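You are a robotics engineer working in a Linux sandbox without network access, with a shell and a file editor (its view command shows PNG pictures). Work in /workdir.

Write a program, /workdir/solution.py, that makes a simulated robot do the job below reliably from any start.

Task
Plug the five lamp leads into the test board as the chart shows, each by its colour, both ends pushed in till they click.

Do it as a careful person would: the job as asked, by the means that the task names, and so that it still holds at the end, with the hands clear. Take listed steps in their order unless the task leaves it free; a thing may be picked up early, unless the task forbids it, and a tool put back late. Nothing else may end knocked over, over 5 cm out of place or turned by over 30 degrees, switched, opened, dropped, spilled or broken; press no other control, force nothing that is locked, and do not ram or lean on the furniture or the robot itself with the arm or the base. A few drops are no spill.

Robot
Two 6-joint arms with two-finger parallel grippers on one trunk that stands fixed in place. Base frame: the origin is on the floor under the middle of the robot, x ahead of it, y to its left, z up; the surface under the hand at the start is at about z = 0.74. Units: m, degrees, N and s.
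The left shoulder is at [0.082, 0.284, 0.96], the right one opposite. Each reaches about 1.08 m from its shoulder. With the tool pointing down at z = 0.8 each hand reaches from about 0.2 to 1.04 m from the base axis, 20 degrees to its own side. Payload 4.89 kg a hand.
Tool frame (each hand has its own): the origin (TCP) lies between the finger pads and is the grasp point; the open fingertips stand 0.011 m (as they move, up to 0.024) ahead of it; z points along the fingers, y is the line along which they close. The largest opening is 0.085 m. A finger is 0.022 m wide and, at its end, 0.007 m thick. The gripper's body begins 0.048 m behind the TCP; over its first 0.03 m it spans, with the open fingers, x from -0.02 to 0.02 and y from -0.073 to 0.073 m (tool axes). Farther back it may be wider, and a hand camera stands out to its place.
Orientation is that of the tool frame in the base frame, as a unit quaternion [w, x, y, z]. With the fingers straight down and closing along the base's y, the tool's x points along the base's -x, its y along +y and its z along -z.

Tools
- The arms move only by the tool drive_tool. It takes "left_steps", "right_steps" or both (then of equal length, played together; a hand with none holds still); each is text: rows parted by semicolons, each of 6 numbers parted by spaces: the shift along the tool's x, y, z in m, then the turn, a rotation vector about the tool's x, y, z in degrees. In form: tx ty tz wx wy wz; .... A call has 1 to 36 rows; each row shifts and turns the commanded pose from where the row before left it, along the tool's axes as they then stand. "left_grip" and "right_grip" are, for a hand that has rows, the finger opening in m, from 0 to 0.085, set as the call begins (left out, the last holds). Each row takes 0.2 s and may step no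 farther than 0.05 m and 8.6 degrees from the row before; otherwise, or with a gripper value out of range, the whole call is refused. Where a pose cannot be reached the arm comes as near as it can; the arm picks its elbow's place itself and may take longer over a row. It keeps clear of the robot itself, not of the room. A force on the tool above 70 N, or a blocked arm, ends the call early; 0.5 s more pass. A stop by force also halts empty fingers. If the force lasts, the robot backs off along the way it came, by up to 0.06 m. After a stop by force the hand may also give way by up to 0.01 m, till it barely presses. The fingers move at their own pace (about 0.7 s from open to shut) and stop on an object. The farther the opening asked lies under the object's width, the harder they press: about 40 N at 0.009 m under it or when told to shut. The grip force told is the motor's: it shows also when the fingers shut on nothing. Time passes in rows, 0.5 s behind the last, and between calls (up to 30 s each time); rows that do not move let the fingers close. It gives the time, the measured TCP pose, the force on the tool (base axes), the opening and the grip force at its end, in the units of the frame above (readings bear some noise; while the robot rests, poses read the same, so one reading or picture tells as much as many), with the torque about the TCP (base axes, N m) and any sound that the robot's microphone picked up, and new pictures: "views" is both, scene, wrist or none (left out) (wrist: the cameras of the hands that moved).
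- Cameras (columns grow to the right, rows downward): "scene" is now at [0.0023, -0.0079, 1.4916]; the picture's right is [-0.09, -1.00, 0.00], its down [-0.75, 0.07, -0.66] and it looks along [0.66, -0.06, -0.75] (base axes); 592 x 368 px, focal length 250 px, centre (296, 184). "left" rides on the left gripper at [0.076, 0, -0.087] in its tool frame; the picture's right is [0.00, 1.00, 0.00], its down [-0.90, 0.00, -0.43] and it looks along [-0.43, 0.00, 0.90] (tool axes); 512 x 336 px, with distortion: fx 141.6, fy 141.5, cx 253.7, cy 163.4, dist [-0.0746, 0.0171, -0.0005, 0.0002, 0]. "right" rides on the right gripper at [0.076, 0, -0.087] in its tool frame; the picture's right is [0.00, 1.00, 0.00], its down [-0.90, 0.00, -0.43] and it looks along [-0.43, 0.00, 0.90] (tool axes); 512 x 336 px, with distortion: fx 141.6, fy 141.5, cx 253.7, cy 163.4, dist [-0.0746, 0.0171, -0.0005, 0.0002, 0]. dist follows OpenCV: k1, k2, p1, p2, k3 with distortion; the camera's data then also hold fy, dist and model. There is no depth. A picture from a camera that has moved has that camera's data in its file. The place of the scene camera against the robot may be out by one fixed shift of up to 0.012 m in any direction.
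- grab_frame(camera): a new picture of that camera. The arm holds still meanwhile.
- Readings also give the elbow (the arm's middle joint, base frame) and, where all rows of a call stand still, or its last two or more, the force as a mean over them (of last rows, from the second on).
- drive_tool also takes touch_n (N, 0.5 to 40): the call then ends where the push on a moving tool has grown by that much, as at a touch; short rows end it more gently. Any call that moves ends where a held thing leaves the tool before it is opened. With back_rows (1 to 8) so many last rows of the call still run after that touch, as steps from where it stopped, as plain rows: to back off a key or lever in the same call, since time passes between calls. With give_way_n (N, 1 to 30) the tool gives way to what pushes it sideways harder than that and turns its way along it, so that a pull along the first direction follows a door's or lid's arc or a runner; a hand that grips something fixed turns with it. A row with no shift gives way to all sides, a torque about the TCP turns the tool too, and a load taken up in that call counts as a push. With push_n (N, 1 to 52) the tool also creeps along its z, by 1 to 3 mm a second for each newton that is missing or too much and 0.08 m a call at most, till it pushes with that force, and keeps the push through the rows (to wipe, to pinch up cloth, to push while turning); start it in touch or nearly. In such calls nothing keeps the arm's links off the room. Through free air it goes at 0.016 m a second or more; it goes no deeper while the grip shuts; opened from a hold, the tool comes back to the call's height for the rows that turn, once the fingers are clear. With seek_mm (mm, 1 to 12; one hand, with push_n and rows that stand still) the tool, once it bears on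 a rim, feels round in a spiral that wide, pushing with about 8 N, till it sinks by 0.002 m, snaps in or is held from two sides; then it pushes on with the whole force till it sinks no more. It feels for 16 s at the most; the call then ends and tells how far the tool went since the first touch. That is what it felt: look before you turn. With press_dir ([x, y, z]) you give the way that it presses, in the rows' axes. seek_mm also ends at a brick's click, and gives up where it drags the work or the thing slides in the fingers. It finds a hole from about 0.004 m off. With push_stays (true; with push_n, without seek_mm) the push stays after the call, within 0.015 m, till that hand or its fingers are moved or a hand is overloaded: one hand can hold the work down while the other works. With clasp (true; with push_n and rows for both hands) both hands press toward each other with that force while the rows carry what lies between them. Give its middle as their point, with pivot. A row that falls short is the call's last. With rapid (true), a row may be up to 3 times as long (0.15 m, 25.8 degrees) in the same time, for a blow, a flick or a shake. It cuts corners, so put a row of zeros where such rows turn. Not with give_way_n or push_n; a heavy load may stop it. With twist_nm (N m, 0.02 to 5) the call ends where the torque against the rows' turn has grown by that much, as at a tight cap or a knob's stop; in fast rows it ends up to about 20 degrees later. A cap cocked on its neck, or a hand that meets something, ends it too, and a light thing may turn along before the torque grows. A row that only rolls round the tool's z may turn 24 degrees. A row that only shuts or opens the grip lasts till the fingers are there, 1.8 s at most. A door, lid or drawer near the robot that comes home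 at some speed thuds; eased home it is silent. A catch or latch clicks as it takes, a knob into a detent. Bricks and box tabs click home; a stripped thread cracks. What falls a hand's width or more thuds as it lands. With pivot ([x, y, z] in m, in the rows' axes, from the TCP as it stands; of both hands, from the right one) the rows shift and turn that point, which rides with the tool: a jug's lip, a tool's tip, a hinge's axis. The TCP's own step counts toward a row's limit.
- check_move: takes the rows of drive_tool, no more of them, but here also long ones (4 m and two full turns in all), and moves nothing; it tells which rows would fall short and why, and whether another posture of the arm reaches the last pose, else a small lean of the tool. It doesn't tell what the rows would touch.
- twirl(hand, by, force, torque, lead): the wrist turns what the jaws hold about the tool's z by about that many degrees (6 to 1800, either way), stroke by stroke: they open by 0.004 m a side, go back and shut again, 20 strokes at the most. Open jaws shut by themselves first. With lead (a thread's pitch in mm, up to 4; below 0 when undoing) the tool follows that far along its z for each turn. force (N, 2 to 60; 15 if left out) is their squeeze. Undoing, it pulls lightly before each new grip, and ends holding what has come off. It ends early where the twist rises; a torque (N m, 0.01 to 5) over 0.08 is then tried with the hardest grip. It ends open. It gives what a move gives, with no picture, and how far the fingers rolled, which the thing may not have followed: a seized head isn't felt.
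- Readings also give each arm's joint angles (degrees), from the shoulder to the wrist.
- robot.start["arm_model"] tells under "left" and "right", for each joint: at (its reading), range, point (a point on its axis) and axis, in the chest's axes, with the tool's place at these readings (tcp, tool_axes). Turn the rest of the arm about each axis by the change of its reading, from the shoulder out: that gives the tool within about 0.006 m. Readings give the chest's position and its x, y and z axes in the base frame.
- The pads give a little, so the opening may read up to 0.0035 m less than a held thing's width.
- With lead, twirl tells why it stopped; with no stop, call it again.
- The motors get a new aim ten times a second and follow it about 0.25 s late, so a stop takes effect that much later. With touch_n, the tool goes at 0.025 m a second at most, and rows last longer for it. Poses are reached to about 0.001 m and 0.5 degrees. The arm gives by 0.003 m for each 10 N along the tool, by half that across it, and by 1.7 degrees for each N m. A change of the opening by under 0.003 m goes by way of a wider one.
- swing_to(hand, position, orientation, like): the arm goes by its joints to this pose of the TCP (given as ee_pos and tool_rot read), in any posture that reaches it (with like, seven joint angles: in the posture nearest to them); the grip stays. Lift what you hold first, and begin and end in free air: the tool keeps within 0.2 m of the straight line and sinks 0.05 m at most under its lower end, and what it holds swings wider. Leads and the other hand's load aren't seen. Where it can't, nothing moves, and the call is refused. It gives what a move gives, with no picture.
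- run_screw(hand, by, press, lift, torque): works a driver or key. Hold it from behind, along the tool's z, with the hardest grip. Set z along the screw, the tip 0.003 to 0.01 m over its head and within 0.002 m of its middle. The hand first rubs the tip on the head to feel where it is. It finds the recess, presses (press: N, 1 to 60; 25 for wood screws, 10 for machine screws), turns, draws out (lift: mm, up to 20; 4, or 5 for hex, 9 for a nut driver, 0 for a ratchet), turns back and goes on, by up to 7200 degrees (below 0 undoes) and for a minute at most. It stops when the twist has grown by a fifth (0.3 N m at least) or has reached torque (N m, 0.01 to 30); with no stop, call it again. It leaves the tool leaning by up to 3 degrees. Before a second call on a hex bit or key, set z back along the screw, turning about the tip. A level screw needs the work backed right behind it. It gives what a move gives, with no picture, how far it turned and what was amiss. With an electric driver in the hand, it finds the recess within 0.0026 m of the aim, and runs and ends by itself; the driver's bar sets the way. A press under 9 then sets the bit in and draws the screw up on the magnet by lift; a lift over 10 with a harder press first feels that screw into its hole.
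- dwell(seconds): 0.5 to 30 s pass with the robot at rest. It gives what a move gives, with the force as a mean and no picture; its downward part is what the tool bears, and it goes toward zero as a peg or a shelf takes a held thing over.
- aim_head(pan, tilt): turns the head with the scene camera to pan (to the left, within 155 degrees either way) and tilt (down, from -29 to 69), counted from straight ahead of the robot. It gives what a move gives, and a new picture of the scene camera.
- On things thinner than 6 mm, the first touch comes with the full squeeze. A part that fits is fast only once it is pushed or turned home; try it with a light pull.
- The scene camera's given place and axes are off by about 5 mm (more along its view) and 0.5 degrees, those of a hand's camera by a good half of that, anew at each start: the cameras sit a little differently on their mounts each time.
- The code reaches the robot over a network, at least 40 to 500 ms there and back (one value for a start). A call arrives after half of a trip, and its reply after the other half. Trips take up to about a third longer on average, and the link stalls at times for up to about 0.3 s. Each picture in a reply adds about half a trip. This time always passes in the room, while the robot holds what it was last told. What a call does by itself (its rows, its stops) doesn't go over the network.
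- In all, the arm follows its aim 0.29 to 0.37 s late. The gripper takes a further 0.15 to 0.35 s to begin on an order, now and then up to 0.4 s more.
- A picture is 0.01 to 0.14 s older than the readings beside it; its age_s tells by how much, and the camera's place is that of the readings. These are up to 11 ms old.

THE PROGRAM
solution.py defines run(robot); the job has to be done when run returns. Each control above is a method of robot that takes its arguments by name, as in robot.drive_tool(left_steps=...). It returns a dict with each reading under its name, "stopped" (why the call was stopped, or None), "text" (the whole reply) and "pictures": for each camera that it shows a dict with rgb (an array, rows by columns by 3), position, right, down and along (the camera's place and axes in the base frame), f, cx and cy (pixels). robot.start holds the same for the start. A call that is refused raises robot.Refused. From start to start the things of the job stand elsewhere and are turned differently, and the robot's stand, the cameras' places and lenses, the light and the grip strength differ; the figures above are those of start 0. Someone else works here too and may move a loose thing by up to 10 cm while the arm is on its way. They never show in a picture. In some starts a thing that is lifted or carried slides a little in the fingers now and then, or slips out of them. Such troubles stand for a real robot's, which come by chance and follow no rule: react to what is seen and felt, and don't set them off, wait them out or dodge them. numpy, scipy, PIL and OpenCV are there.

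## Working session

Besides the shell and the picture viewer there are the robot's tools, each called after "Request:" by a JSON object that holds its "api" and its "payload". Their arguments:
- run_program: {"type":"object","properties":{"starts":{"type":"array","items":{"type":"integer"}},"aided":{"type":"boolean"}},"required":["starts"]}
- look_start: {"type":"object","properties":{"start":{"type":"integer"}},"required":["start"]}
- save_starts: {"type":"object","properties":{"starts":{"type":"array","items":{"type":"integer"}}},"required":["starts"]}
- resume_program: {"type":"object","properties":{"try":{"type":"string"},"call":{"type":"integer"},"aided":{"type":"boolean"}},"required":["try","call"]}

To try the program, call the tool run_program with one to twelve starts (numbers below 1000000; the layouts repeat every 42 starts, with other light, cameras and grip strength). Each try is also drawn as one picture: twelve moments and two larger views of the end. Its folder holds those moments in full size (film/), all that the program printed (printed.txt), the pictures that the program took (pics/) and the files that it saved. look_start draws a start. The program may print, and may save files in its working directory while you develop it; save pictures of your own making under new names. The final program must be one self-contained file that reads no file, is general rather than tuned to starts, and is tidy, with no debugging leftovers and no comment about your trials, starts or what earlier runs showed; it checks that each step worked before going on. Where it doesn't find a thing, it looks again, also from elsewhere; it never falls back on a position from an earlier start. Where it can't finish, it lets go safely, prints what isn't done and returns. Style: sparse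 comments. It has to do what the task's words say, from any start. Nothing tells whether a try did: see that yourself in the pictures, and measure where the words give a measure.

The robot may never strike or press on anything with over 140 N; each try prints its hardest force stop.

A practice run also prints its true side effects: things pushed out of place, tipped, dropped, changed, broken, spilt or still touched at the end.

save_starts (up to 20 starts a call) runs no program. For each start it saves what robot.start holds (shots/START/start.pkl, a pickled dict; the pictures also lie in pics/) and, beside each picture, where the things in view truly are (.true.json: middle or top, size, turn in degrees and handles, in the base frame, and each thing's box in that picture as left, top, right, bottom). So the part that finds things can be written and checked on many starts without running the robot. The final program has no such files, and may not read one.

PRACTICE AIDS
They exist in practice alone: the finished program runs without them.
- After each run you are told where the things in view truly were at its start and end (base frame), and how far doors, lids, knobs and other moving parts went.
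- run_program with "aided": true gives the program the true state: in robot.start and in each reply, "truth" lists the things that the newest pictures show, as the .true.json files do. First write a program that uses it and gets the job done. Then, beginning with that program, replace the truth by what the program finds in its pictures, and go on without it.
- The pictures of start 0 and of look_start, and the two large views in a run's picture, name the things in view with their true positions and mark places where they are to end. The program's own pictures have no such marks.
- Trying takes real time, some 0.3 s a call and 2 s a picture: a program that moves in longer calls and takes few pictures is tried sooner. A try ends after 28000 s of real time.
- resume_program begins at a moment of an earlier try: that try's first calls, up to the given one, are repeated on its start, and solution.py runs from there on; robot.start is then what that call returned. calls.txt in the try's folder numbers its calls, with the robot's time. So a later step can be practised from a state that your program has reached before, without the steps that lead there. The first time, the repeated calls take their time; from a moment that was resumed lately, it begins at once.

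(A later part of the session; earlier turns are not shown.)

```bash
cd /workdir/dev; cat parts/p5_plan.py; cat t39.py t40.py; cat dbg.py; cat rec.py
```

```text
# ---------------------------------------------------------------- choosing grasps and ways

CABLE = 0.25
TRAIL = 0.215
FRONT_LANE = -0.115
SLANTS = (30, 35, 40, 45, 50, 55)
STEEP_SLANTS = (45, 60, 75, 90, 105, 120, 135)


def partner(key):
    return key[0], "flat" if key[1] == "holder" else "holder"


def cable_curve(a, b, floor):
    """Points along the cable between two plugs, were it to lie undisturbed."""
    t = np.linspace(0, 1, 26)[:, None]
    ends = [pose @ [0, 0, -BOOT] for pose in (a, b)]
    for pull in np.arange(0.02, 0.2, 0.005):
        c, d = (end - pull * pose.R[:, 2] for end, pose in zip(ends, (a, b)))
        points = (1 - t) ** 3 * ends[0] + 3 * t * (1 - t) * ((1 - t) * c + t * d) + t ** 3 * ends[1]
        if norm(np.diff(points, axis=0)).sum() > CABLE:
            break
    points[:, 2] = np.maximum(points[:, 2], floor + 0.002)
    return points


def lying(p, way, floor, dip=0.0):
    """A plug just over the table at p, with its nose toward the given azimuth and dipped."""
    z = floor + 0.0125 + 0.016 * np.sin(np.radians(dip))
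    return Pose([*p[:2], z], turn(UP, way) @ turn(Y, dip) @ frame(X, UP))


class Grasp:
    """A hold on a plug's sides, with the hand slanted back over the cable; poses are the tool's in the plug's frame."""

    def __init__(self, kind, roll, slant, camera, slop, high, play):
        across = roll // 90 % 2 if kind == "flat" else 0
        self.roll, self.slant, self.camera = roll, slant, camera
        self.width = 2 * PLUG_HALF[kind][1 - across]
        self.opening = self.width + 2 * play
        s, c = np.sin(np.radians(slant)), np.cos(np.radians(slant))
        tip = np.array([FINGER_HALF * abs(c) - PLUG_HALF[kind][across] + 0.0012 + high, 0, 0.0095 - FINGER_HALF * s])
        z = np.array([-s, 0, c])
        tool = Pose(tip - finger_reach(self.width) * z, frame(z, camera * np.array([c, 0, s])))
        self.held = Pose(np.zeros(3), turn(UP, roll)) @ tool
        self.taken = Pose(np.zeros(3), turn(UP, slop)) @ self.held
        self.cost = 0.3 * abs(slop) + 2000 * high + 1000 * (0.008 - play) + 4 * across + 7 * (camera < 0)

    def upright(self, p, z, way):
        """The hand pointing down over p, with the plug's nose toward the given azimuth."""
        return Pose([*p[:2], z], frame(-UP, self.camera * heading(way)))


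def grasps(kind, slants):
    rolls, slops = ((0, 90, 180, 270), (0, -12, 12, -25, 25)) if kind == "flat" else ((0, 15, -15, *range(30, 331, 30)), (0,))
    fits = ((0.0, 0.008), (0.003, 0.008), (0.0, 0.004), (0.003, 0.004))
    return [Grasp(kind, *choice, *fit) for choice in itertools.product(rolls, slants, (1, -1), slops) for fit in fits]


GRASPS = {(kind, slants): grasps(kind, slants) for kind in PLUG_HALF for slants in (SLANTS, STEEP_SLANTS)}


def brushing(arm, p, R, gap, wires):
    """For each pose, about how many centimetres of cable the hand would push aside."""
    if not len(wires):
        return np.zeros(len(p))
    return np.clip((0.015 - arm.wire_distance(p, R, gap, wires)) / 0.02, 0, 1.5).sum(1)


def picks(arm, key, slants, strays):
    """The grasps by which the arm can take the plug where it is: (cost, grasp, joint angles)."""
    room, out = arm.room, []
    plug, own = room.plugs[key], room.wires.get(key[0], np.zeros((0, 3)))
    wires = np.r_[room.wire_points([key[0]]), own[norm(own - plug.p) > 0.05]]
    wires = wires[wires[:, 2] > room.table + 0.012]
    usable = [g for g in GRASPS[key[1], slants] if plug.R[2] @ g.taken.R[:, 2] < -0.45]
    for opening in {g.opening for g in usable}:
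        group = [g for g in usable if g.opening == opening]
        p, R = stack([plug @ g.taken for g in group])
        joints, space, clear = arm.check(p, R, opening, [key])
        ok = np.flatnonzero((space > 3) & (clear > -0.0003))
        if not len(ok):
            continue
        p, R = p[ok], R[ok]
        _, space_above, clear_above = arm.check(p + 0.045 * UP, R, opening, [key])
        jaws = box_distance((strays - p[:, None]) @ R - [0, 0, 0.005], (FINGER_HALF, opening / 2 + 0.008, 0.019))
        cost = 1.5 * brushing(arm, p, R, opening, wires) + 3 * np.sqrt((jaws < 0.0015).sum(1)) + 30 / space[ok] + 15 * np.abs(R[:, 2, 1])
        out += [(c + group[i].cost, group[i], joints[i]) for c, i, free in zip(cost, ok, (space_above > 3) & (clear_above > 0)) if free]
    return sorted(out, key=lambda pick: pick[0])


def within_reach(arm, start, stops, end, pulls):
    """The stops leant outward and drawn in as far as the arm's reach needs, without needless rolls of the wrist."""
    kinematics, (p, R) = arm.kinematics, stack(stops)
    pull, tilt = grid(pulls, (0, 15, 30, 45)).T
    out = unit(level(p - kinematics.base))[:, None]
    p, R = p[:, None] - pull[:, None] * out, exp_rot((np.cross(out, UP) * np.radians(tilt)[:, None]).reshape(-1, 3)).reshape(len(p), -1, 3, 3) @ R[:, None]
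    ends, roll = kinematics.solve(*stack([start, end]))[0][:, 5], kinematics.solve(p, R)[0][..., 5]
    allowed = np.clip(ends.mean() + wrap(roll - ends.mean()), max(ends.min() - 100, -165), min(ends.max() + 100, 165))
    R = R @ turn(UP, (kinematics.side * (roll - allowed)).ravel()).reshape(R.shape)
    best = (np.minimum(kinematics.solve(p, R)[1], 8) - 0.02 * tilt - 15 * pull).argmax(1)
    return [Pose(p[i, k], R[i, k]) for i, k in enumerate(best)]


def carry_stops(arm, key, grasp, start, end, trail):
    """Poses that take the held plug from start to over end.

    With the other end plugged in, they keep within the cable's length of it. Otherwise they lift the whole lead,
    set the other end down toward the azimuth trail and draw the cable out from there.
    """
    room, other = arm.room, arm.room.plugs[partner(key)].p
    wires, low = room.wire_points([key[0]]), room.table
    way = azimuth(start.p - other)

    def crest(*points):
        line = np.concatenate([np.linspace(a, b, 20) for a, b in zip(points, points[1:])])
        near = norm(level(wires[:, None] - line)).min(1) < 0.05
        over_board = box_distance(room.board.local(line)[:, :2], BOARD_HALF).min() < 0.04
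        return wires[near, 2].max(initial=low + over_board * BOARD_HEIGHT)

    if partner(key) in room.seated:
        swing = wrap(azimuth(end.p - other) - way)
        beyond = wrap(azimuth(grasp.camera * end.R[:, 0]) - way - swing)
        arc = [(other + r * heading(way + s * swing), way + s * (swing + beyond)) for s, r in ((0, 0.12), (0.5, 0.09), (1, 0.105))]
        z = np.clip(crest(*(p for p, _ in arc), end.p, other) + 0.085, low + 0.17, low + 0.24)
        stops, pulls = [grasp.upright(p, z, nose) for p, nose in arc], (0.0, 0.03)
    else:
        dip = np.cos(np.radians(grasp.slant))
        aside, drop = 0.05 + 0.03 * dip, 0.295 - 0.04 * dip
        standing = (end @ grasp.held.inv()).R[2, 2] < -0.95
        landing = end.p + (TRAIL + 0.035 if standing else 0.31) * heading(trail)
        lane = [room.board @ [FRONT_LANE, np.clip(room.board.local(p)[1], -0.21, 0.21), 0] for p in (other, landing)]
        lane = lane if crest(other, *lane, landing) < crest(other, landing) - 0.03 else []
        z, over = crest(other, *lane, landing) + drop + 0.02, landing - aside * heading(trail)
        stops = [grasp.upright(other + 0.12 * heading(way), low + drop, way), grasp.upright(other + aside * heading(way), z, way),
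                 *(grasp.upright(p, z, trail + 180) for p in lane), grasp.upright(over, z, trail + 180), grasp.upright(over, low + drop - 0.04, trail + 180),
                 grasp.upright(end.p + 0.03 * heading(trail), max(end.p[2], crest(end.p, over) - 0.03) + 0.06, trail + 180)]
        pulls = (0.0, 0.04, 0.08, 0.12, 0.16)
    return [start.moved(0.045 * UP), *within_reach(arm, start, stops, end, pulls), end.moved(0.04 * UP)]


def trails(room, key, socket):
    """Ways for the loose end to trail from a socket onto open table: (cost, azimuth)."""
    ways = np.arange(-180.0, 180.0, 10.0)
    spread = socket + TRAIL * heading(ways[:, None] + [-20, -10, 0, 10, 20])
    local = room.board.local(spread)[..., :2]
    cramped = np.clip(1 - box_distance(local, BOARD_HALF) / 0.06, 0, 2) + np.clip((local[..., 0] - 0.04) / 0.05, 0, 3)
    cost = (25 * room.ground.clutter(spread) + 15 * cramped) @ np.array([0.1, 0.25, 0.3, 0.25, 0.1])
    wires = room.wire_points([key[0]])
    wires = wires[wires[:, 2] > room.board.p[2]]
    if len(wires):
        lines = socket + np.linspace(0.02, 0.2, 10)[:, None] * heading(ways)[:, None]
        cost += 20 * np.clip(1 - norm(level(lines[:, :, None] - wires)).min((1, 2)) / 0.035, 0, 1)
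    return list(zip(cost, ways))


def seatings(arm, key, grasp, socket, before=None):
    """The ways in which the arm, coming from the joint angles before, can seat the plug held so: (cost, the plug's pose)."""
    room = arm.room
    seats = [Pose(socket, room.board.R @ turn(UP, yaw) @ DOWN) for yaw in range(0, 360, 15 if key[1] == "holder" else 180)]
    p, R = stack([seat @ grasp.held for seat in seats])
    joints, space, clear = arm.check(p, R, grasp.width + 0.012, [key])
    _, space_back, clear_back = arm.check(p - 0.05 * R[..., 2], R, grasp.width + 0.012, [key])
    space = np.minimum(space, space_back)
    cost = 2 * brushing(arm, p, R, grasp.width, room.wire_points([key[0]])) + 30 / np.maximum(space, 1) + 0.4 * abs(grasp.slant - 35)
    before = joints if before is None else before[None]
    if partner(key) in room.seated:
        other, lean = room.plugs[partner(key)].p, azimuth(-R[..., 2])
        span = azimuth(socket - other)
        swing, beyond = wrap(span - azimuth(room.plugs[key].p - other)), wrap(lean - span)
        wound = 360 * np.round((SIDE[arm.name] * (joints - before)[:, 5] - swing - beyond) / 360)
        cost += 0.03 * np.abs(beyond - swing + wound) + 0.4 * np.maximum(np.abs(beyond) - 105, 0) + 0.03 * np.abs(wound)
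    cost += 0.02 * np.abs(joints - before).max(1)
    return [(cost[i], seats[i]) for i in np.flatnonzero((space > 3) & (clear > 0) & (clear_back > 0))]


def resting_places(room, key):
    """Places on open table from which the plug will be easy to take: (cost, p, the nose's azimuth)."""
    plug = room.plugs[key]
    if partner(key) in room.seated:
        other = room.plugs[partner(key)].p
        swings = [(cost, way, abs(wrap(way - azimuth(plug.p - other)))) for cost, way in trails(room, key, other)]
        return [(cost + 0.03 * swing + 5 * (swing < 15), other + TRAIL * heading(way), way) for cost, way, swing in swings]
    out = []
    for u, v, yaw in grid((-0.14, -0.1, -0.06), np.arange(-0.48, 0.49, 0.04), (-20, 0, 20)):
        line = room.board @ ([u, v, 0] + np.linspace(0, 0.3, 7)[:, None] * heading(yaw))
        beside = box_distance(room.board.local(line)[:, :2], BOARD_HALF).min()
        if beside > 0.07:
            way = azimuth(line[-1] - line[0])
            p, way = (line[0], way + 180) if key[1] == "flat" else (line[-1], way)
            out.append((25 * room.ground.clutter(line) @ [0.35, 0.15, 0.1, 0.1, 0.1, 0.1, 0.1] + 8 * norm(level(p - plug.p)) + 0.1 / beside, p, way))
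    return out


class Plan:
    def __init__(self, arm, key, grasp, end, trail, legs, seat=None):
        self.arm, self.key, self.grasp, self.end, self.trail, self.legs, self.seat = arm, key, grasp, end, trail, legs, seat


def first_workable(key, options, start=None):
    """The cheapest of the options (cost, arm, grasp, end, trail, seat) for which there is a way."""
    blocked = 0
    for _, arm, grasp, end, trail, seat in sorted(options, key=lambda option: option[0])[:600]:
        stops = carry_stops(arm, key, grasp, start or arm.room.plugs[key] @ grasp.taken, end, trail)
        if arm.kinematics.solve(*stack(stops))[1].min() > 2:
            legs = [arm.kinematics.sweep(a, b, straight=True) for a, b in zip(stops, stops[1:])]
            if arm.passable(stops[0], sum(legs, []), grasp.width, 0.008, [key, partner(key)]):
                return Plan(arm, key, grasp, end, trail, legs, seat)
            blocked += 1
        if blocked > 80:
            break
    return None


def plan_seating(arms, key, socket, strays, toll):
    room, options = arms[0].room, []
    ways = [(0.0, None)] if partner(key) in room.seated else sorted(trails(room, key, socket))[:11]
    for arm in arms:
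        known = set()
        for cost, grasp, joints in picks(arm, key, SLANTS, strays):
            like = grasp.roll, grasp.slant, grasp.camera
            if like not in known and len(known) < 24:
                known.add(like)
                options += [(cost + more + extra + toll(arm, grasp), arm, grasp, seat @ grasp.held, way, seat)
                            for more, seat in sorted(seatings(arm, key, grasp, socket, joints), key=lambda s: s[0])[:4] for extra, way in ways]
    return first_workable(key, options)


def layings(arm, key, grasp, cost):
    """Options for laying the plug held so down on open table."""
    room, options = arm.room, []
    held = Pose(np.zeros(3), turn(UP, -grasp.roll)) @ grasp.held
    places = [(more + 0.05 * dip, lying(p, way, room.table, dip) @ held, way + 180)
              for more, p, way in sorted(resting_places(room, key), key=lambda place: place[0])[:8] for dip in (0, 25, 50) if dip <= max(90 - grasp.slant, 0)]
    _, space, clear = arm.check(*stack([end for _, end, _ in places]), grasp.opening, [key, partner(key)])
    return [(cost + more, arm, grasp, end, trail, None) for (more, end, trail), s, c in zip(places, space, clear) if s > 3 and c > 0]


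def plan_moving(arms, key, strays, toll):
    options = []
    for arm in arms:
        ranked = sorted(((cost + 0.1 * abs(grasp.slant - 75) + toll(arm, grasp), grasp) for cost, grasp, _ in picks(arm, key, STEEP_SLANTS, strays)),
                        key=lambda pick: pick[0])
        for cost, grasp in list({(g.slant, g.camera): (c, g) for c, g in ranked[::-1]}.values()):
            options += sorted(layings(arm, key, grasp, cost), key=lambda option: option[0])[:5]
    return first_workable(key, options)


def plan_pressing(arms, key, socket, toll):
    """A hold on a plug that already stands in its socket."""
    options = []
    for arm, slant, camera in itertools.product(arms, (35, 45), (1, -1)):
        grasp = Grasp(key[1], 0, slant, camera, 0, 0.0, 0.006)
        options += [(cost + grasp.cost + toll(arm, grasp), Plan(arm, key, grasp, seat @ grasp.held, None, [], seat))
                    for cost, seat in seatings(arm, key, grasp, socket)]
    return min(options, key=lambda option: option[0], default=(0, None))[1]


import sys,glob,pickle,numpy as np,collections,itertools
H=collections.Counter()
for d in sorted(sum([glob.glob(f'/workdir/runs/{a}_*') for a in sys.argv[1:]],[])):
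    seq=collections.defaultdict(list)
    for f in sorted(glob.glob(d+'/v*.pkl')):
        r=pickle.load(open(f,'rb'))
        for t in r['truth'] or []:
            if 'plug' in t['name'] and 0.785<t['centre'][2]<0.796 and t.get('tilt',0)<30: seq[t['name']].append((int(f.split('/')[-1][1:4]),t['centre'][2],t.get('tilt',0)))
    for k,s in seq.items():
        H[k.split()[1],s[-1][1]]+=1
        if s[-1][1]>=0.788 or s[-1][1]>=0.787 and 'holder' in k and s[-1][2]>=5:
            print(d[-11:],k,[(next(g)[0],*z) for z,g in itertools.groupby(s,lambda q:q[1:])])
print(H)
import sys,glob,pickle,numpy as np,re
rows=[]
for d in sorted(sum([glob.glob(f'/workdir/runs/{a}_*') for a in sys.argv[1:]],[])):
    V=sorted(glob.glob(d+'/v*.pkl')); cur=None
    if len(V)<20: continue
    for l in open(d+'/trace.txt'):
        m=re.search(r'PLAN (\w+) (\w+) .* slant (\d+) cam (\S+) c(\d+) lean (\S+)',l)
        if m: cur=m.groups(); rocks=0; slide=None
        m=re.search(r'in hand \(.*\) (\S+) (\S+)',l)
        if m and slide is None: slide=float(m.group(1))
        if ' rock ' in l: rocks+=1
        m=re.match(r'\[(\d+) .*push snap \[(.*?)\]',l)
        if m: n=int(m.group(1)); snap=np.array(m.group(2).split(),float); done=True
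        m2=re.search(r'depth \[(.*?)\]',l)
        if m2: dep=np.array(m2.group(1).split(),float); dn=int(l[1:].split()[0]); 
        if (m2 and 'n' in dir() and dn==n) or (m and rocks):
            name=cur[0]+(' holder plug' if cur[1]=='holder' else ' banded flat plug')
            for f in V:
                if int(f.split('/')[-1][1:4])>n:
                    t=[t for t in pickle.load(open(f,'rb'))['truth'] or [] if t['name']==name]
                    if t: break
            a=np.radians(float(cur[5])); ln=np.array([np.cos(a),np.sin(a),0]); sd=np.array([-ln[1],ln[0],0])
            rows.append((cur[1],t[0]['foot_top_z'][0]+t[0]['foot_top_z'][1]+2*t[0]['centre'][2],t[0]['tilt'],d[-10:],cur[0],cur[2],cur[3],rocks,slide,round(dep@ln,1),round(dep@sd,1),round(dep[2],1)))
for k in ('holder','flat'):
    R=sorted([r for r in rows if r[0]==k],key=lambda r:(-r[1],-r[2]))
    for r in R[:22 if k=='holder' else 6]: print(k,'%.4f'%(r[1]/4),*r[2:])
    A=np.array([r[-3:] for r in R[22:] if not r[7]]); print('rest',A.mean(0),A.std(0),np.abs(A).max(0))
np.set_printoptions(precision=4,suppress=True,linewidth=200)
_run=run; _J=[None]; _t0=_time.time()
def TRACE(*a):
    j=_J[0]; r=j.robot
    if a[0]=='plan':
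        p=a[1]; g=p.grasp; P=j.room.plugs[p.key]; B=j.room.board
        t=r.truth.get(p.key[0]+{'holder':' holder plug','flat':' banded flat plug'}[p.key[1]])
        e=(P.local(np.array(t['centre']))-[0,0,NOSE[p.key[1]]/2])*1000 if t else np.zeros(3)
        r.tag='%s_%s'%p.key
        a=('PLAN',*p.key,'at',(P.p-B.p).round(3),(plug_row(P)[3:].round() if P.R[2,2]>-0.99 else 0),"err",e.round(1),p.arm.name,'roll',g.roll,'slant',g.slant,'cam',g.camera,'c%.0f'%g.cost,'lean %.0f'%azimuth(-p.end.R[:,2]),'trail',p.trail,'SEAT' if p.seat else 'MOVE %s'%(p.end.p-B.p).round(2))
    a=[round(float(x),3) if isinstance(x,(float,np.floating)) else x[29:70] if isinstance(x,str) and x.startswith('stopped in') else x for x in a]
    print('[%d %.0f %.0f %.0f]'%(r._n,r._last['t'],_time.time()-_t0,_time.process_time()),*a,flush=True)
def _wrap(name,tag):
    f=getattr(Job,name)
    def g(self,*a,**k):
        old=self.robot.tag; self.robot.tag=tag(*a) if callable(tag) else tag
        try: return f(self,*a,**k)
        finally: self.robot.tag=old
    setattr(Job,name,g)
_wrap('find_board','cal'); _wrap('scene','scene'); _wrap('read_chart','chart'); _wrap('find_leads','survey'); _wrap('inspect','inspect'); _wrap('locate',lambda k:'locate_%s_%s'%k)
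_init=Job.__init__
def _i(self,robot): _init(self,robot); _J[0]=self
Job.__init__=_i
_fp=fit_plug
def fit_plug(clues,key,room,seeds,**k):
    P,s=_fp(clues,key,room,seeds,**k)
    if P is not None: open('fits.txt','a').write('%d %s %s n%d %s %s %s\n'%(_J[0].robot._n,_J[0].robot.tag,key,len(seeds),(P.p-room.board.p).round(4),plug_row(P)[3:].round(),s.round(2)))
    return P,s
_adv=Job.advance
class _Cap(BaseException): pass
def _a(self,c):
    r=self.room
    if self.robot._last['t']>1650: raise _Cap()
    pickle.dump(dict(n=self.robot._n,board=(r.board.p,r.board.R),chart=(r.chart.p,r.chart.R),table=r.table,plugs={k:(v.p,v.R) for k,v in r.plugs.items()},seated=r.seated,wires=r.wires,columns=self.columns,shift=self.scene_shift,mounts=[(a.mount.p,a.mount.R) for a in self.arms]),open('state%03d.pkl'%self.robot._n,'wb'))
    return _adv(self,c)
Job.advance=_a
def run(robot):
    try: _run(Rec(robot))
    except _Cap: print('CAP; seated',len(_J[0].room.seated))
    print('real %.0f cpu %.0f'%(_time.time()-_t0,_time.process_time()))
import builtins as _b
def print(*a,**k):
    with open('trace.txt','a') as o: _b.print(*a,file=o)
    if not (isinstance(a[0],str) and a[0].startswith('[')): _b.print(*a)
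import pickle, time as _time
class Rec:
    """dev only: logs replies"""
    def __init__(s,robot):
        s._r=robot; s.start=robot.start; s.Refused=robot.Refused; s._last=dict(robot.start); s._n=0; s.tag=''; s.truth={t['name']:t for t in robot.start.get('truth') or []}
        pickle.dump({k:v for k,v in robot.start.items() if k!='pictures'},open('start.pkl','wb'))
    def __getattr__(s,name):
        f=getattr(s._r,name)
        def call(**kw):
            r=f(**kw); s._n+=1
            s._last.update({k:v for k,v in r.items() if k!='pictures'})
            if r.get('truth'): s.truth.update({t['name']:t for t in r['truth']})
            for c,p in (r.get('pictures') or {}).items():
                pickle.dump(dict(pic=p,last=dict(s._last),truth=r.get('truth'),cam=c,tag=s.tag),open('v%03d_%s.pkl'%(s._n,c),'wb'))
            with open('log.txt','a') as o:
                h='left' if 'left_steps' in kw else 'right' if 'right_steps' in kw else None
                o.write('%d %s %s '%(s._n,s.tag,name)+str({k:v for k,v in kw.items() if not k.endswith('steps')}))
                if h: o.write(' %s rows %d t %s %s F %s gap %s/%s J %s %s %s'%(h,kw[h+'_steps'].count(';')+1,r['t'],r[h+'_ee_pos'],r[h+'_force'],r[h+'_finger_gap'],r[h+'_grip_force'],r[h+'_joint angles'],r['stopped'] or '',r.get('heard','')))
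                if 'short' in r.get('text',''): o.write(' TEXT '+r['text'][:300].replace('\n',' '))
                o.write('\n')
            return r
        return call
```

```bash
cd /workdir/dev; cat parts/p2_board.py parts/p3_plugs.py
```

```text
# ---------------------------------------------------------------- board and chart

TABLE_Z = 0.74
BOARD_HALF = np.array([0.10, 0.16])
BOARD_HEIGHT = 0.04
ROW = {"holder": 0.06, "flat": -0.044}
COLUMNS = np.array([0.12, 0.06, 0.0, -0.06, -0.12])
SOCKETS = np.array([[ROW[kind], v, 0.0] for kind in ("holder", "flat") for v in COLUMNS])


def plane(pose, us, vs):
    u, v = np.meshgrid(us, vs, indexing="ij")
    return pose @ np.stack([u, v, 0 * u], -1)


def bezel(kind, u, v):
    """Signed distance from the outline of a socket's dark surround."""
    if kind == "holder":
        return np.hypot(u, v) - 0.015
    return np.maximum(np.abs(u) - 0.01, np.abs(v) - 0.015)


def board_print(u, v):
    """How dark the board's top is expected to be, from 0 to 1."""
    dark = 0.0
    for column in COLUMNS:
        w = v - column
        for kind in ROW:
            dark = np.maximum(dark, bezel(kind, u - ROW[kind], w) < 0)
        dark = np.maximum(dark, 0.6 * ((np.abs(u + 0.080) < 0.013) & (np.abs(w) < 0.007)))
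        dark = np.maximum(dark, 0.6 * ((np.abs(u - 0.031) < 0.008) & (np.abs(w) < 0.018)))
    return np.maximum(dark, 0.3 * ((np.abs(u - 0.002) < 0.005) & (np.abs(v) < 0.095)))


def find_board(view):
    """Rough pose of the board's top, and how well it matches."""
    res = 0.004
    xs, ys = np.arange(0.25, 1.2, res), np.arange(-0.6, 0.6, res)
    grey = view.sample(view.rgb.mean(2), plane(Pose([0, 0, TABLE_Z + BOARD_HEIGHT], np.eye(3)), xs, ys))
    du, dv = np.meshgrid(np.arange(-28, 29) * res, np.arange(-42, 43) * res, indexing="ij")
    best = (-1.0, None)
    for yaw in np.arange(-40, 40.1, 1.5):
        c, s = np.cos(np.radians(yaw)), np.sin(np.radians(yaw))
        model = cv2.GaussianBlur(1 - board_print(c * du + s * dv, c * dv - s * du).astype(np.float32), (0, 0), 1.0)
        match = cv2.matchTemplate(grey, model, cv2.TM_CCOEFF_NORMED)
        i, j = np.unravel_index(np.argmax(match), match.shape)
        if match[i, j] > best[0]:
            best = (match[i, j], Pose([xs[i + 28], ys[j + 42], TABLE_Z + BOARD_HEIGHT], turn(UP, yaw)))
    return best[1], best[0]


def see_sockets(view, board, reach):
    """Pixels of the sockets that the view shows in full, by socket number."""
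    res, half = 0.0005, 38
    n = half + int(reach / res)
    steps = np.arange(-n, n + 1) * res
    u, v = np.meshgrid(steps[n - half:n + half + 1], steps[n - half:n + half + 1], indexing="ij")
    grey, found = view.rgb.mean(2), {}
    for k, centre in enumerate(SOCKETS):
        edge = bezel("holder" if k < 5 else "flat", u, v)
        at = Pose(board @ centre, board.R)
        points = plane(at, steps, steps)
        model = np.tanh(edge / 0.001).astype(np.float32)
        ring = ((edge > -0.004) & (edge < 0.0035)).astype(np.float32)
        match = np.nan_to_num(cv2.matchTemplate(view.sample(grey, points, cv2.INTER_CUBIC), model, cv2.TM_CCOEFF_NORMED, mask=ring),
                              nan=0, posinf=0, neginf=0)
        i, j = np.unravel_index(np.argmax(match), match.shape)
        if match[i, j] < 0.85 or min(i, j) == 0 or max(i, j) == len(match) - 1:
            continue
        if view.sample(view.free, points[i:i + 2 * half, j:j + 2 * half]).min() < 0.5:
            continue
        peak = [0.5 * (m[0] - m[2]) / (m[0] - 2 * m[1] + m[2]) for m in (match[i - 1:i + 2, j], match[i, j - 1:j + 2])]
        found[k] = view.project(at @ [(i + peak[0] + half - n) * res, (j + peak[1] + half - n) * res, 0])
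    return found


def calibrate(views, mounts, board):
    """Fits the board's pose and the hand cameras' mounts to the sockets seen in views[hand]; tells the miss in pixels."""
    x = np.r_[board.p, azimuth(board.R[:, 0]), np.zeros(12)]
    unpack = lambda x: (Pose(x[:3], turn(UP, x[3])), {"left": mounts["left"].nudged(x[4:10]), "right": mounts["right"].nudged(x[10:])})
    for reach in (0.022, 0.008, 0.003):
        seen, (board, fitted) = [], unpack(x)
        for hand in HANDS:
            for view in views[hand]:
                view.pose = view.tool @ fitted[hand]
                found = see_sockets(view, board, reach)
                if found:
                    seen.append((hand, view, SOCKETS[list(found)], np.array(list(found.values()))))

        def errors(x):
            board, fitted = unpack(x)
            misses = [(view.project(board @ points, view.tool @ fitted[hand]) - pixels).ravel() for hand, view, points, pixels in seen]
            return np.concatenate(misses + [x[4:] * np.tile([20, 20, 20, 10, 10, 10], 2)])

        fit = least_squares(errors, x, loss="soft_l1", f_scale=0.3, x_scale="jac")
        x = fit.x
    enough = all(sum(len(points) > 3 for name, _, points, _ in seen if name == hand) >= 3 for hand in HANDS)
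    return *unpack(x), np.median(np.abs(fit.fun)) if enough else np.inf


CHART_SIZE = np.array([0.297, 0.42])
CHART_LEAN = 28.0
CHART_COLUMNS = 0.0745 * np.array([2.0, 1.0, 0.0, -1.0, -2.0])
CHART_ROW = {"holder": 0.205, "flat": 0.091}


def chart_pose(x):
    """The sheet's frame: origin in the middle of its foot, x up the sheet, y to the left."""
    return Pose([x[0], x[1], TABLE_Z], turn(UP, x[2]) @ turn(Y, CHART_LEAN - 90))


def chart_print(u, v):
    dark = 0.3 * ((np.abs(u - 0.018) < 0.005) | (np.abs(u - 0.274) < 0.007)) * (np.abs(v) < 0.18)
    dark = np.maximum(dark, 0.15 * (np.abs(u - 0.15) < 0.035) * (np.abs(v) < 0.15))
    for column in CHART_COLUMNS:
        w = np.abs(v - column)
        dark = np.maximum(dark, np.hypot(u - CHART_ROW["holder"], w) < 0.0155)
        for row, height, width, ink in ((0.236, 0.009, 0.023, 0.55), (CHART_ROW["flat"], 0.004, 0.017, 0.8), (0.055, 0.015, 0.008, 0.6)):
            dark = np.maximum(dark, ink * ((np.abs(u - row) < height) & (w < width)))
    return dark


def find_chart(views, seeds):
    """The chart's place (x, y, turn) and how well it matches."""
    u, v = np.meshgrid(np.arange(0.002, 0.295, 0.002), np.arange(-0.2, 0.201, 0.002), indexing="ij")
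    model = ndi.gaussian_filter(chart_print(u, v), 2.0)[3::6, 4::6].ravel()
    sheet = np.stack([u, v, 0 * u], -1)[3::6, 4::6].reshape(-1, 3) @ turn(Y, CHART_LEAN - 90).T
    blurs = [0.003 * view.f[0] / norm(chart_pose(seeds.mean(0)).p - view.pose.p) for view in views]
    inks = [-cv2.GaussianBlur(view.rgb.min(2), (0, 0), blur) for view, blur in zip(views, blurs)]

    def score(xs):
        points = sheet @ turn(UP, -xs[:, 2]) + np.c_[xs[:, :2], np.full(len(xs), TABLE_Z)][:, None]
        total = 0
        for view, ink in zip(views, inks):
            a, w = view.sample(ink, points), view.sample(view.free, points) + 1e-6
            a, b = [k - (k * w).sum(1, keepdims=True) / w.sum(1, keepdims=True) for k in (a, model)]
            total += (a * b * w).sum(1) / np.sqrt((a * a * w).sum(1) * (b * b * w).sum(1) + 1e-9) * np.sqrt(w.mean(1))
        return total / len(views)

    return climb(score, seeds, np.array([0.008, 0.008, 3.0]), 10, tries=160)


def read_chart(view, chart):
    """For each colour, the column of its round socket and of its flat port; None if the picture leaves doubt."""
    clues, columns = Clues(view), {}
    for kind, half in (("holder", 0.008), ("flat", 0.0025)):
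        fit = np.zeros((5, 5))
        for j, column in enumerate(CHART_COLUMNS):
            points = plane(chart, CHART_ROW[kind] + np.arange(-0.012, 0.0121, 0.001), column + np.arange(-0.009, 0.0091, 0.003))
            for i, colour in enumerate(COLOURS):
                rows = view.sample(clues.paint[colour] * view.free, points).mean(1)
                fit[i, j] = ndi.uniform_filter1d(rows, int(2 * half / 0.001), mode="constant").max()
        fit[COLOURS.index("black")] *= 1 - np.delete(fit, COLOURS.index("black"), 0).max(0)
        chosen = linear_sum_assignment(-fit)
        if fit[chosen].min() < 0.3:
            return None
        columns.update({(colour, kind): j for colour, j in zip(COLOURS, chosen[1])})
    return columns


class Ground:
    """Where the table is bare, from a picture with the arms out of the way."""

    STEP = 0.005

    def __init__(self, view, board):
        self.origin = board @ Pose([-0.4, -0.8, -BOARD_HEIGHT], np.eye(3))
        us, vs = np.arange(0, 0.8, self.STEP), np.arange(0, 1.6, self.STEP)
        points = plane(self.origin, us, vs)
        rgb, (u, v, _) = view.sample(view.rgb, points) + 1, board.local(points).transpose(2, 0, 1)
        grey = rgb.mean(2)
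        tint = cv2.GaussianBlur(rgb / grey[..., None], (0, 0), 0.8)
        sample = (np.abs(u + BOARD_HALF[0] + 0.05) < 0.025) & (np.abs(v) < BOARD_HALF[1])
        like = (norm(tint - np.median(tint[sample], 0)) < 0.09) & (np.abs(np.log(grey / np.median(grey[sample]))) < 0.5)
        labels = ndi.label(ndi.binary_opening(ndi.binary_closing(like, iterations=3), iterations=3))[0]
        table = ndi.binary_fill_holes((labels == np.bincount(labels[sample]).argmax()) | (np.abs(u) < 0.15) & (np.abs(v) < 0.2))
        bare = like & (np.abs(np.log(grey / ndi.median_filter(grey, 13))) < 0.15)
        self.inside = ndi.distance_transform_edt(table) * self.STEP
        self.map = ndi.gaussian_filter(1.0 - bare, 0.018 / self.STEP) + 3 * np.clip(1 - self.inside / 0.06, 0, 1)

    def read(self, image, points, beyond):
        return ndi.map_coordinates(image, np.moveaxis(self.origin.local(points)[..., :2], -1, 0) / self.STEP, order=1, cval=beyond)

    def on_table(self, points):
        return self.read(self.inside, points, 0.0) > 0.012

    def clutter(self, points):
        """0 on open table, about 0.2 among cables, over 1 near the table's edge."""
        return self.read(self.map, points, 4.0)


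# ---------------------------------------------------------------- plugs
# A plug's frame: origin in the middle of its body, z toward its nose, y across its wider side.

PLUG_HALF = {"holder": np.array([0.0095, 0.0095, 0.012]), "flat": np.array([0.0075, 0.011, 0.012])}
NOSE = {"holder": 0.012, "flat": 0.010}
BOOT = 0.021
HUE = {"red": 2.0, "yellow": 47.0, "green": 158.0, "blue": 220.0}
PAINT, WHITE, METAL, RUBBER, WIRE = range(5)
CUE_WEIGHTS = np.array([0.245, 0.122, 0.082, 0.163, 0.49, 0.245])
CUE_NEEDED = {"holder": np.array([0.7, 0, 0, 0.4, 0, 0]), "flat": np.array([0.4, 0, 0, 0.5, 0, 0])}
CUE_CHANCE = np.array([0.1, 0.1, 0.1, 0.5, 0.0, 0.9])


class Shape:
    """Sample points on the faces and edges of a plug."""

    def __init__(self, kind, nose):
        self.half, self.faces, self.edges = PLUG_HALF[kind] * [0.95, 0.95, 0.99], [], []
        ring = lambda radius, n: radius * heading(np.arange(n) * 360 / n)
        oblong = lambda x, y: np.array([[x, y, 0], [-x, y, 0], [-x, -y, 0], [x, -y, 0]])
        if kind == "holder":
            self.add(ring(0.0101, 10), -0.012, 0.012, PAINT, 4, ends=(True, True))
            if nose:
                self.add(ring(0.0068, 8), 0.012, 0.023, METAL, 2, rims=(False, True), strength=0.6)
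        else:
            body = oblong(*PLUG_HALF[kind][:2])
            self.add(body, -0.012, -0.0095, WHITE, 1, ends=(True, False))
            self.add(body, -0.0095, -0.0055, PAINT, 1, rims=(False, False))
            self.add(body, -0.0055, 0.012, WHITE, 3, ends=(False, True))
            if nose:
                self.add(oblong(0.003, 0.0073), 0.012, 0.022, METAL, 2, rims=(False, True), strength=0.7)
        self.add(ring(0.003, 6), -BOOT, -0.012, RUBBER, 2, taper=1.5, rims=(False, False))
        self.add(ring(0.0012, 4), -0.034, -BOOT - 0.002, WIRE, 3, rims=(False, False), strength=0.0)
        self.faces = [np.array(column) for column in zip(*self.faces)]
        self.edges = [np.array(column) for column in zip(*self.edges)]

    def add(self, outline, z0, z1, stuff, count, taper=1.0, ends=(False, False), rims=(True, True), strength=1.0):
        at = lambda q, t: q * (1 + (taper - 1) * t) + UP * (z0 + t * (z1 - z0))
        following = np.roll(outline, -1, 0)
        normals = unit(np.cross(following - outline, UP))
        for k, (a, b, normal) in enumerate(zip(outline, following, normals)):
            width = norm(b - a)
            across = (np.arange(int(width / 0.007) + 1) + 0.5) / (int(width / 0.007) + 1)
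            for t in (np.arange(count) + 0.5) / count:
                self.faces += [(at(a + s * (b - a), t), normal, width * (z1 - z0) / count / len(across), stuff) for s in across]
                if strength:
                    self.edges.append((at(a, t), UP, normal, normals[k - 1], len(outline) == 4, strength * (z1 - z0) / count, stuff))
            for t, s in itertools.product((0, 1), across):
                q, cap = a + s * (b - a), UP * (2 * t - 1)
                if rims[t]:
                    real = ends[t] or stuff == METAL
                    crease = stuff == WHITE or stuff == METAL and len(outline) == 4 or stuff == PAINT and t == 1
                    self.edges.append((at(q, t), unit(b - a), normal, cap if real else normal, crease, strength * width / len(across), stuff))
                if ends[t]:
                    self.faces.append((at(0.8 * q, t), cap, 0.25 * width * norm(q) / len(across), stuff))

    def hidden(self, points, eye):
        """For each place of the eye, which of the points lie behind the plug's body."""
        out, ends = np.zeros((len(eye), len(points)), bool), np.abs(points[:, 2]) > 0.0121
        first, last = 0.0, 1.0
        for half, q, e in zip(self.half, points[ends].T, eye.T):
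            way = 1 / (e[:, None] - q + 1e-9)
            a, b = (-half - q) * way, (half - q) * way
            first, last = np.maximum(first, np.minimum(a, b)), np.minimum(last, np.maximum(a, b))
        out[:, ends] = first < last
        return out


SHAPES = {(kind, nose): Shape(kind, nose) for kind in PLUG_HALF for nose in (False, True)}


class Clues:
    """What each pixel of a view suggests: a lead's colour, black, white, an edge."""

    def __init__(self, view):
        self.view, rgb = view, view.rgb + 1
        grey = rgb.mean(2)
        plain = (np.ptp(rgb, axis=2) < 0.2 * grey) & (grey > np.percentile(grey[view.free > 0], 40))
        rgb = rgb / np.median(rgb[plain] / grey[plain, None], 0).astype(np.float32)
        hue, saturation, value = cv2.split(cv2.cvtColor(rgb, cv2.COLOR_RGB2HSV))
        ground = np.where(view.free > 0, grey, np.median(grey[plain]))[::4, ::4]
        ground = cv2.resize(cv2.blur(ndi.percentile_filter(ground, 60, 15), (5, 5)), grey.shape[::-1]) + 5
        strong = np.clip((saturation - 0.12) / 0.35, 0, 1) * np.clip((value * saturation - 6) / 12, 0, 1)
        self.paint = {colour: strong * np.exp(-(wrap(hue - h) / (13 if colour == "yellow" else 20)) ** 2) for colour, h in HUE.items()}
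        self.tone = rgb / ground[..., None]
        self.dark = self.paint["black"] = np.clip((0.75 - value / ground) / 0.3, 0, 1) * (1 - strong)
        self.white = np.clip((grey / ground - 0.9) / 0.3, -1, 1) * (1 - strong) - strong
        self.layers = {colour: np.dstack([paint, self.white, self.dark, view.free]).astype(np.float32) for colour, paint in self.paint.items()}
        soft = cv2.GaussianBlur(np.sqrt(rgb), (0, 0), 0.6)
        gx, gy = (cv2.Scharr(soft, cv2.CV_32F, *d, scale=1 / 32) for d in ((1, 0), (0, 1)))
        xx, yy, xy = (gx * gx).mean(2), (gy * gy).mean(2), (gx * gy).mean(2)
        power = xx + yy + 1e-6
        scale = np.sqrt(power * (cv2.dilate(power, np.ones((3, 3))) + 0.0004 * ground))
        self.edge = np.dstack([(xx - yy) / scale, 2 * xy / scale, view.free]).astype(np.float32)

    def cues(self, key, p, R, nose=True):
        """For each pose, how well the picture agrees with each feature of the plug, and how much of that is in view."""
        shape, view, layers = SHAPES[key[1], nose], self.view, self.layers[key[0]]
        eye = ((view.pose.p - p)[:, None] @ R)[:, 0]
        turned = R.transpose(0, 2, 1)
        pixels = lambda points: view.project(points @ turned + p[:, None]).astype(np.float32)
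        read = lambda image, uv: cv2.remap(image, uv, None, cv2.INTER_LINEAR, borderValue=0).transpose(2, 0, 1)
        found = []

        def note(values, weights, full):
            total = weights.sum(1)
            found.append(((values * weights).sum(1) / (total + 1e-12), np.minimum(total / (full + 1e-12), 1)))

        points, normals, areas, stuff = shape.faces
        paint, white, dark, free = read(layers, pixels(points))
        shown = np.clip(unit(eye) @ normals.T - 0.15, 0, 1) * areas * ~shape.hidden(points, eye)
        w = shown * (free > 0.9)
        note(paint, w * (stuff == PAINT), 0.6 * (shown * (stuff == PAINT)).sum(1))
        note(dark, w * (stuff == RUBBER), 1.5e-5)
        note(paint, w * (stuff == WIRE), 8e-6)
        if key[1] == "flat":
            note((1 + white) / 2, w * (stuff == WHITE), 0.6 * (shown * (stuff == WHITE)).sum(1))
        else:
            note(1 - np.maximum(paint, white), w * (stuff == METAL), 4e-5)

        points, tangents, one, other, crease, lengths, stuff = shape.edges
        uv = pixels(points)
        along = pixels(points + 0.001 * tangents) - uv
        tx, ty = unit(along).transpose(2, 0, 1)
        a, b, free = read(self.edge, uv)
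        one, other = (eye @ n.T > (n * points).sum(1) for n in (one, other))
        shown = norm(along) * lengths * ~shape.hidden(points, eye) * ((one ^ other) | (one & other & crease))
        w = shown * (free > 0.9)
        note(a * (ty * ty - tx * tx) - b * 2 * tx * ty, w, 0.6 * shown.sum(1))
        outward = np.stack([-ty, tx], -1)
        outward *= np.sign(((uv - pixels(points * UP * 0.9)) * outward).sum(-1))[..., None]
        around = read(layers, uv + 2.5 * outward.astype(np.float32))
        note(1 - around[0], w * (one ^ other) * (stuff != METAL), 0.3 * shown.sum(1))
        return np.array(found).transpose(1, 2, 0)

    def score(self, key, p, R):
        values, seen = self.cues(key, p, R)
        lacking = np.maximum(CUE_NEEDED[key[1]] - values, 0)
        return (seen * (CUE_WEIGHTS * (values - CUE_CHANCE) - 0.5 * lacking)).sum(1)

    def likeness(self, key, p, R, nose=True):
        """A score for a plug in the hand or in its socket, where shade and the light board spoil some cues."""
        values, seen = self.cues(key, p, R, nose)
        return (seen * (values - CUE_CHANCE)) @ (CUE_WEIGHTS * [1, 1, 1, 0, 1, 0])


def plug_poses(x):
    """Rows of place, azimuth, dip and roll as places and axes."""
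    return x[:, :3], Rotation.from_euler("ZYZ", np.c_[x[:, 3], x[:, 4] + 90, x[:, 5] + 180], degrees=True).as_matrix()


def plug_row(pose):
    way, dip, roll = Rotation.from_matrix(pose.R).as_euler("ZYZ", degrees=True)
    return np.r_[pose.p, way, dip - 90, roll - 180]


def plug_corners(kind):
    nose = (0.005, 0.005) if kind == "holder" else (0.003, 0.007)
    body = 0.0095 * heading(np.arange(0, 360, 45))[:, :2] if kind == "holder" else grid((-0.0075, 0.0075), (-0.011, 0.011))
    return np.r_[[(*q, z) for q in body for z in (-0.012, 0.012)], grid((-nose[0], nose[0]), (-nose[1], nose[1]), [0.012 + NOSE[kind]])]


def plug_seeds(clues, key, room, centre, reach, lifts=(0.0,), anywhere=True):
    """Rows for plug_poses at the spots within reach of the centre that have the lead's colour or the plug's white."""
    view, rows = clues.view, []
    blur = 0.004 * view.f[0] / max(norm(centre - view.pose.p), 0.12)
    cues = [(clues.paint[key[0]], 0.0075 * (key[1] == "flat"))] + [(clues.white, 0.0)] * (key[1] == "flat")
    for (cue, ahead), lift in itertools.product(cues, lifts):
        strength = cv2.GaussianBlur(cue * view.free, (0, 0), blur) - cv2.GaussianBlur(cue * view.free, (0, 0), 4 * blur)
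        v, u = np.nonzero((strength > 0.06) & (view.free > 0))
        if not len(u):
            continue
        pixels = np.c_[u, v][np.argsort(-strength[v, u])]
        spots, high = (view.hits(pixels, z + lift + 0.013) for z in (room.table, room.table + BOARD_HEIGHT))
        on_board = (np.abs(room.board.local(high)[:, :2]) < BOARD_HALF).all(1)
        spots[on_board] = high[on_board]
        printed = (key[0] == "black" or cue is clues.white) * on_board * (board_print(*room.board.local(high).T[:2]) > 0)
        likely = ~printed if anywhere else room.ground.on_table(spots) & (box_distance(room.board.local(spots)[:, :2], BOARD_HALF) > 0.006)
        spots = spots[(norm(level(spots - centre)) < reach) & likely & (room.distance(spots[None] + 0.02 * UP, plugs=False)[0] > -0.01)]
        spots = spots[np.sort(np.unique(np.round(spots[:, :2] / 0.007), axis=0, return_index=True)[1])[:120]]
        for way, (dip, roll) in itertools.product(range(0, 360, 24), ((0, 0), (30, 0) if key[1] == "holder" else (0, 90))):
            p = spots + ahead * heading(way) - UP * (0.0055 if dip == roll == 0 else 0.0)
            rows.append(np.c_[p, np.tile([way, dip, roll], (len(p), 1))])
    return np.concatenate([np.zeros((0, 6))] + rows)


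def fit_plug(clues, key, room, seeds, spread=1.0, rounds=14):
    """The plug's pose that suits all the views best, and the score of each view."""
    if not len(seeds):
        return None, np.zeros(len(clues))
    corners = plug_corners(key[1])

    def score(x):
        p, R = plug_poses(x)
        seen = np.mean([c.score(key, p, R) for c in clues], 0)
        points = corners @ R.transpose(0, 2, 1) + p[:, None]
        air = np.minimum(points[..., 2] - room.table, box_distance(room.board.local(points) + UP * BOARD_HEIGHT, (*BOARD_HALF, BOARD_HEIGHT))).min(1)
        askew = np.tanh(np.abs(x[:, 4]) / 8) + np.tanh(np.abs((x[:, 5] + 45) % 90 - 45) / 8) * (key[1] == "flat")
        return seen - 30 * np.maximum(-air - 0.0005, 0) - 0.06 * np.tanh(np.maximum(air - 0.0005, 0) / 0.006) - 0.025 * askew - 3 * np.maximum(air, 0) * (len(clues) == 1)

    x, _ = climb(score, seeds, spread * np.array([0.004, 0.004, 0.003, 12, 10, 12 * (key[1] == "flat")]), rounds)
    p, R = plug_poses(x[None])
    return Pose(p[0], R[0]), np.array([c.score(key, p, R)[0] for c in clues])


def stray_cables(clues, key, pose, room):
    """Points of other leads' cables that lie on the table round a plug."""
    steps = np.arange(-0.04, 0.0401, 0.002)
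    points = plane(Pose([*pose.p[:2], room.table + 0.003], np.eye(3)), steps, steps)
    found = np.zeros(points.shape[:2], bool)
    for colour in set(COLOURS) - {key[0]}:
        found |= np.min([c.view.sample(c.paint[colour] * c.view.free, points) for c in clues], 0) > (0.8 if colour == "black" else 0.5)
    own = box_distance(pose.local(points) * [0.3, 1, 1], (*PLUG_HALF[key[1]][:2], 0.024)) < 0.001
    return points[found & ~own]


def follow_cable(clues, colour, plug, length):
    """A cable's course from the boot of a plug as the view shows it, millimetre by millimetre, and how plainly it shows (0 to 1)."""
    view, step, bends = clues.view, 0.006, np.array([-26, -14, -6, 0, 6, 14, 26])
    paint, seen = clues.paint[colour], cv2.erode(view.free, np.ones((7, 7)), borderValue=0)
    neck, boot = view.hits(view.project(plug @ [[0, 0, -0.012], [0, 0, -BOOT]]), plug.p[2] - 0.004)
    courses, ways, scores = boot[None, None], azimuth(boot - neck)[None], np.zeros(1)
    for i in range(round(length / step)):
        parent, bend = np.repeat(np.arange(len(ways)), len(bends)), np.tile(bends, len(ways))
        ways = ways[parent] + bend
        ends, across = courses[parent, -1] + step * heading(ways), 0.007 * heading(ways + 90)
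        middle, end, left, right = view.sample(paint, np.array([(ends + courses[parent, -1]) / 2, ends, ends + across, ends - across]))
        line = (middle + end) / 2 - 0.8 * np.maximum(left, right) * (i * step < CABLE)
        scores = scores[parent] + np.where(view.sample(seen, ends[None])[0] > 0.5, line, 0.45) - 0.0007 * bend ** 2
        order = np.argsort(-scores)
        cells = np.round(np.c_[ends[:, :2] / 0.001, ways / 6])[order]
        keep = order[np.sort(np.unique(cells, axis=0, return_index=True)[1])[:300]]
        courses, ways, scores = np.concatenate([courses[parent[keep]], ends[keep, None]], 1), ways[keep], scores[keep]
    return np.concatenate([np.linspace(a, b, 6, endpoint=False) for a, b in zip(courses[0], courses[0, 1:])]), scores[0] * step / length


def plug_candidates(clues, key, room, seeds):
    """The best pose at each of the most promising places, with scores that also tell whether a cable of its colour leaves it."""
    first = np.concatenate([np.zeros(0)] + [clues[0].score(key, *plug_poses(seeds[i:i + 1000])) for i in range(0, len(seeds), 1000)])
    seeds, found = seeds[np.argsort(-first)[:(first > 0.05).sum()]], []
    while len(seeds) and len(found) < 8:
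        here = norm(seeds[:, :3] - seeds[0, :3]) < 0.022
        pose, scores = fit_plug(clues, key, room, seeds[here][:100], rounds=9)
        found.append((pose, scores + 0.35 * (follow_cable(clues[0], key[0], pose, 0.06)[1] - 0.6)))
        seeds = seeds[~here]
        if found[-1][1].mean() > 0.62:
            break
    return found


def lead_on_top(clues, colour, course, room):
    """The colour of a loose lead that lies on the flat plug of this one, or hides its course, if any."""
    view, plug = clues.view, room.plugs[colour, "flat"]
    read = lambda image, points: view.sample(image, points[None])[0]
    top = plug.p + 0.0075 * UP + grid(np.arange(-0.008, 0.0081, 0.002), np.arange(-0.009, 0.011, 0.002)) @ [unit(np.cross(UP, plug.R[:, 2])), plug.R[:, 2]]
    around = (course[::4, None] + grid(*[np.arange(-0.018, 0.0181, 0.002)] * 2, [0])).reshape(-1, 3)
    around = around[read(view.free, around) > 0.9]
    tones, samples = {None: np.ones(3)}, read(clues.tone, around)
    for other in COLOURS:
        paint = read(clues.paint[other], around)
        if (paint > 0.6).sum() > 10:
            tones[other] = np.median(samples[paint > 0.9 * np.percentile(paint[paint > 0.6], 70)], 0)
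    seen = np.array(list(tones))[norm(read(clues.tone, course)[:, None] - list(tones.values())).argmin(1)]
    seen[read(view.free, course) < 0.9] = colour
    counts = {}
    for other in COLOURS:
        near = other not in room.wires or norm(room.wires[other][:, None] - course).min() < 0.15
        if near and other != colour and not {(other, "flat"), (other, "holder")} <= room.seated:
            there = ((seen == other) & (read(clues.paint[other], course) > 0.3))[slice(4, 235) if other == "black" else slice(None)].sum()
            if (other, "flat") in room.plugs:
                there += ((norm(level(course - room.plugs[other, "flat"].p)) < 0.025) & (read(clues.white, course) > 0.3)).sum()
            counts[other] = there + (read(clues.paint[other] * view.free, top) > 0.5).sum() / 2
    TRACE("on top", colour, counts, (seen == colour).mean(), read(view.free, course).mean())
    return max((other for other in counts if counts[other] >= 2), key=counts.get, default=None)
```

```bash
cd /workdir/dev; python t40.py 019 020 | head -40; python t39.py 019 020 | tail -30
```

```text
holder 0.7880 6 019_start2 black 35 1 1 1.0 -0.9 0.2 3.5
holder 0.7878 3 20_start27 black 35 1 1 -6.0 2.5 0.2 -2.9
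holder 0.7873 4 20_start30 blue 40 1 0 0.5 2.7 0.4 0.8
holder 0.7870 4 19_start10 black 45 1 0 0.0 2.5 0.4 -0.2
holder 0.7870 4 019_start2 yellow 40 1 0 1.0 2.6 0.2 1.5
holder 0.7870 4 19_start41 yellow 35 1 0 -3.5 5.8 -0.6 -3.0
holder 0.7870 4 019_start7 black 45 1 0 0.5 1.4 0.4 -0.2
holder 0.7870 4 20_start21 green 40 1 0 1.5 0.7 0.0 1.1
holder 0.7870 4 20_start26 black 40 1 0 1.0 1.6 0.4 1.0
holder 0.7870 3 019_start5 black 55 1 1 1.0 1.4 -0.2 5.1
holder 0.7868 4 19_start11 blue 40 1 0 1.0 1.4 0.4 1.0
holder 0.7868 4 20_start31 black 40 1 0 -0.5 2.9 -0.7 -0.6
holder 0.7868 3 19_start10 red 40 1 0 -0.5 0.7 0.8 -0.5
holder 0.7868 3 19_start18 blue 35 1 0 -1.5 1.4 -0.3 -1.7
holder 0.7868 3 19_start41 black 35 1 0 2.5 -0.3 -0.6 1.2
holder 0.7868 3 019_start5 yellow 40 1 0 0.0 0.8 -0.4 -0.7
holder 0.7868 3 019_start6 black 40 1 0 1.0 0.4 -0.7 -0.5
holder 0.7868 3 019_start6 green 40 1 0 0.0 0.2 -0.5 -0.5
holder 0.7868 3 019_start7 blue 40 1 0 1.0 0.2 0.7 0.6
holder 0.7868 3 20_start15 green 35 1 0 2.0 1.2 -1.8 2.2
holder 0.7868 3 20_start17 black 40 1 0 -1.0 1.1 0.1 -1.2
holder 0.7868 3 20_start23 black 40 1 0 -2.0 -0.8 0.0 -2.0
rest [ 1.03023256 -0.13953488 -0.69069767] [0.99160075 0.38467113 1.10397041] [3.9 1.1 3.9]
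flat 0.7883 3 19_start13 red 35 1 0 1.0 -0.0 -0.6 -2.9
flat 0.7878 4 19_start12 green 35 1 0 0.0 -0.8 -0.0 -0.8
flat 0.7878 4 20_start31 blue 35 1 0 -1.0 2.2 -0.4 -1.5
flat 0.7878 2 20_start21 green 35 1 0 -1.5 -0.0 -0.2 -2.6
flat 0.7878 1 20_start25 green 35 1 0 -2.0 0.9 0.2 -2.9
flat 0.7873 4 19_start12 blue 35 1 0 0.0 -0.2 -0.3 -0.7
rest [ 0.54946237 -0.04623656 -1.09139785] [0.75911999 0.32247669 0.89798531] [2.8 0.8 3.5]
019_start12 green banded flat plug [(136, 0.788, 4), (155, 0.788, 2)]
019_start13 red banded flat plug [(260, 0.788, 3), (275, 0.788, 2)]
/019_start2 black holder plug [(191, 0.79, 6), (197, 0.788, 6), (264, 0.788, 5)]
020_start21 green banded flat plug [(159, 0.788, 2), (174, 0.788, 3)]
020_start25 green banded flat plug [(180, 0.788, 1)]
020_start27 black holder plug [(188, 0.788, 4), (194, 0.788, 3)]
020_start30 blue banded flat plug [(63, 0.787, 4), (78, 0.788, 2)]
020_start31 blue banded flat plug [(61, 0.788, 4), (76, 0.788, 2)]
Counter({('banded', 0.787): 109, ('holder', 0.786): 89, ('holder', 0.787): 24, ('banded', 0.788): 6, ('holder', 0.788): 2})
```

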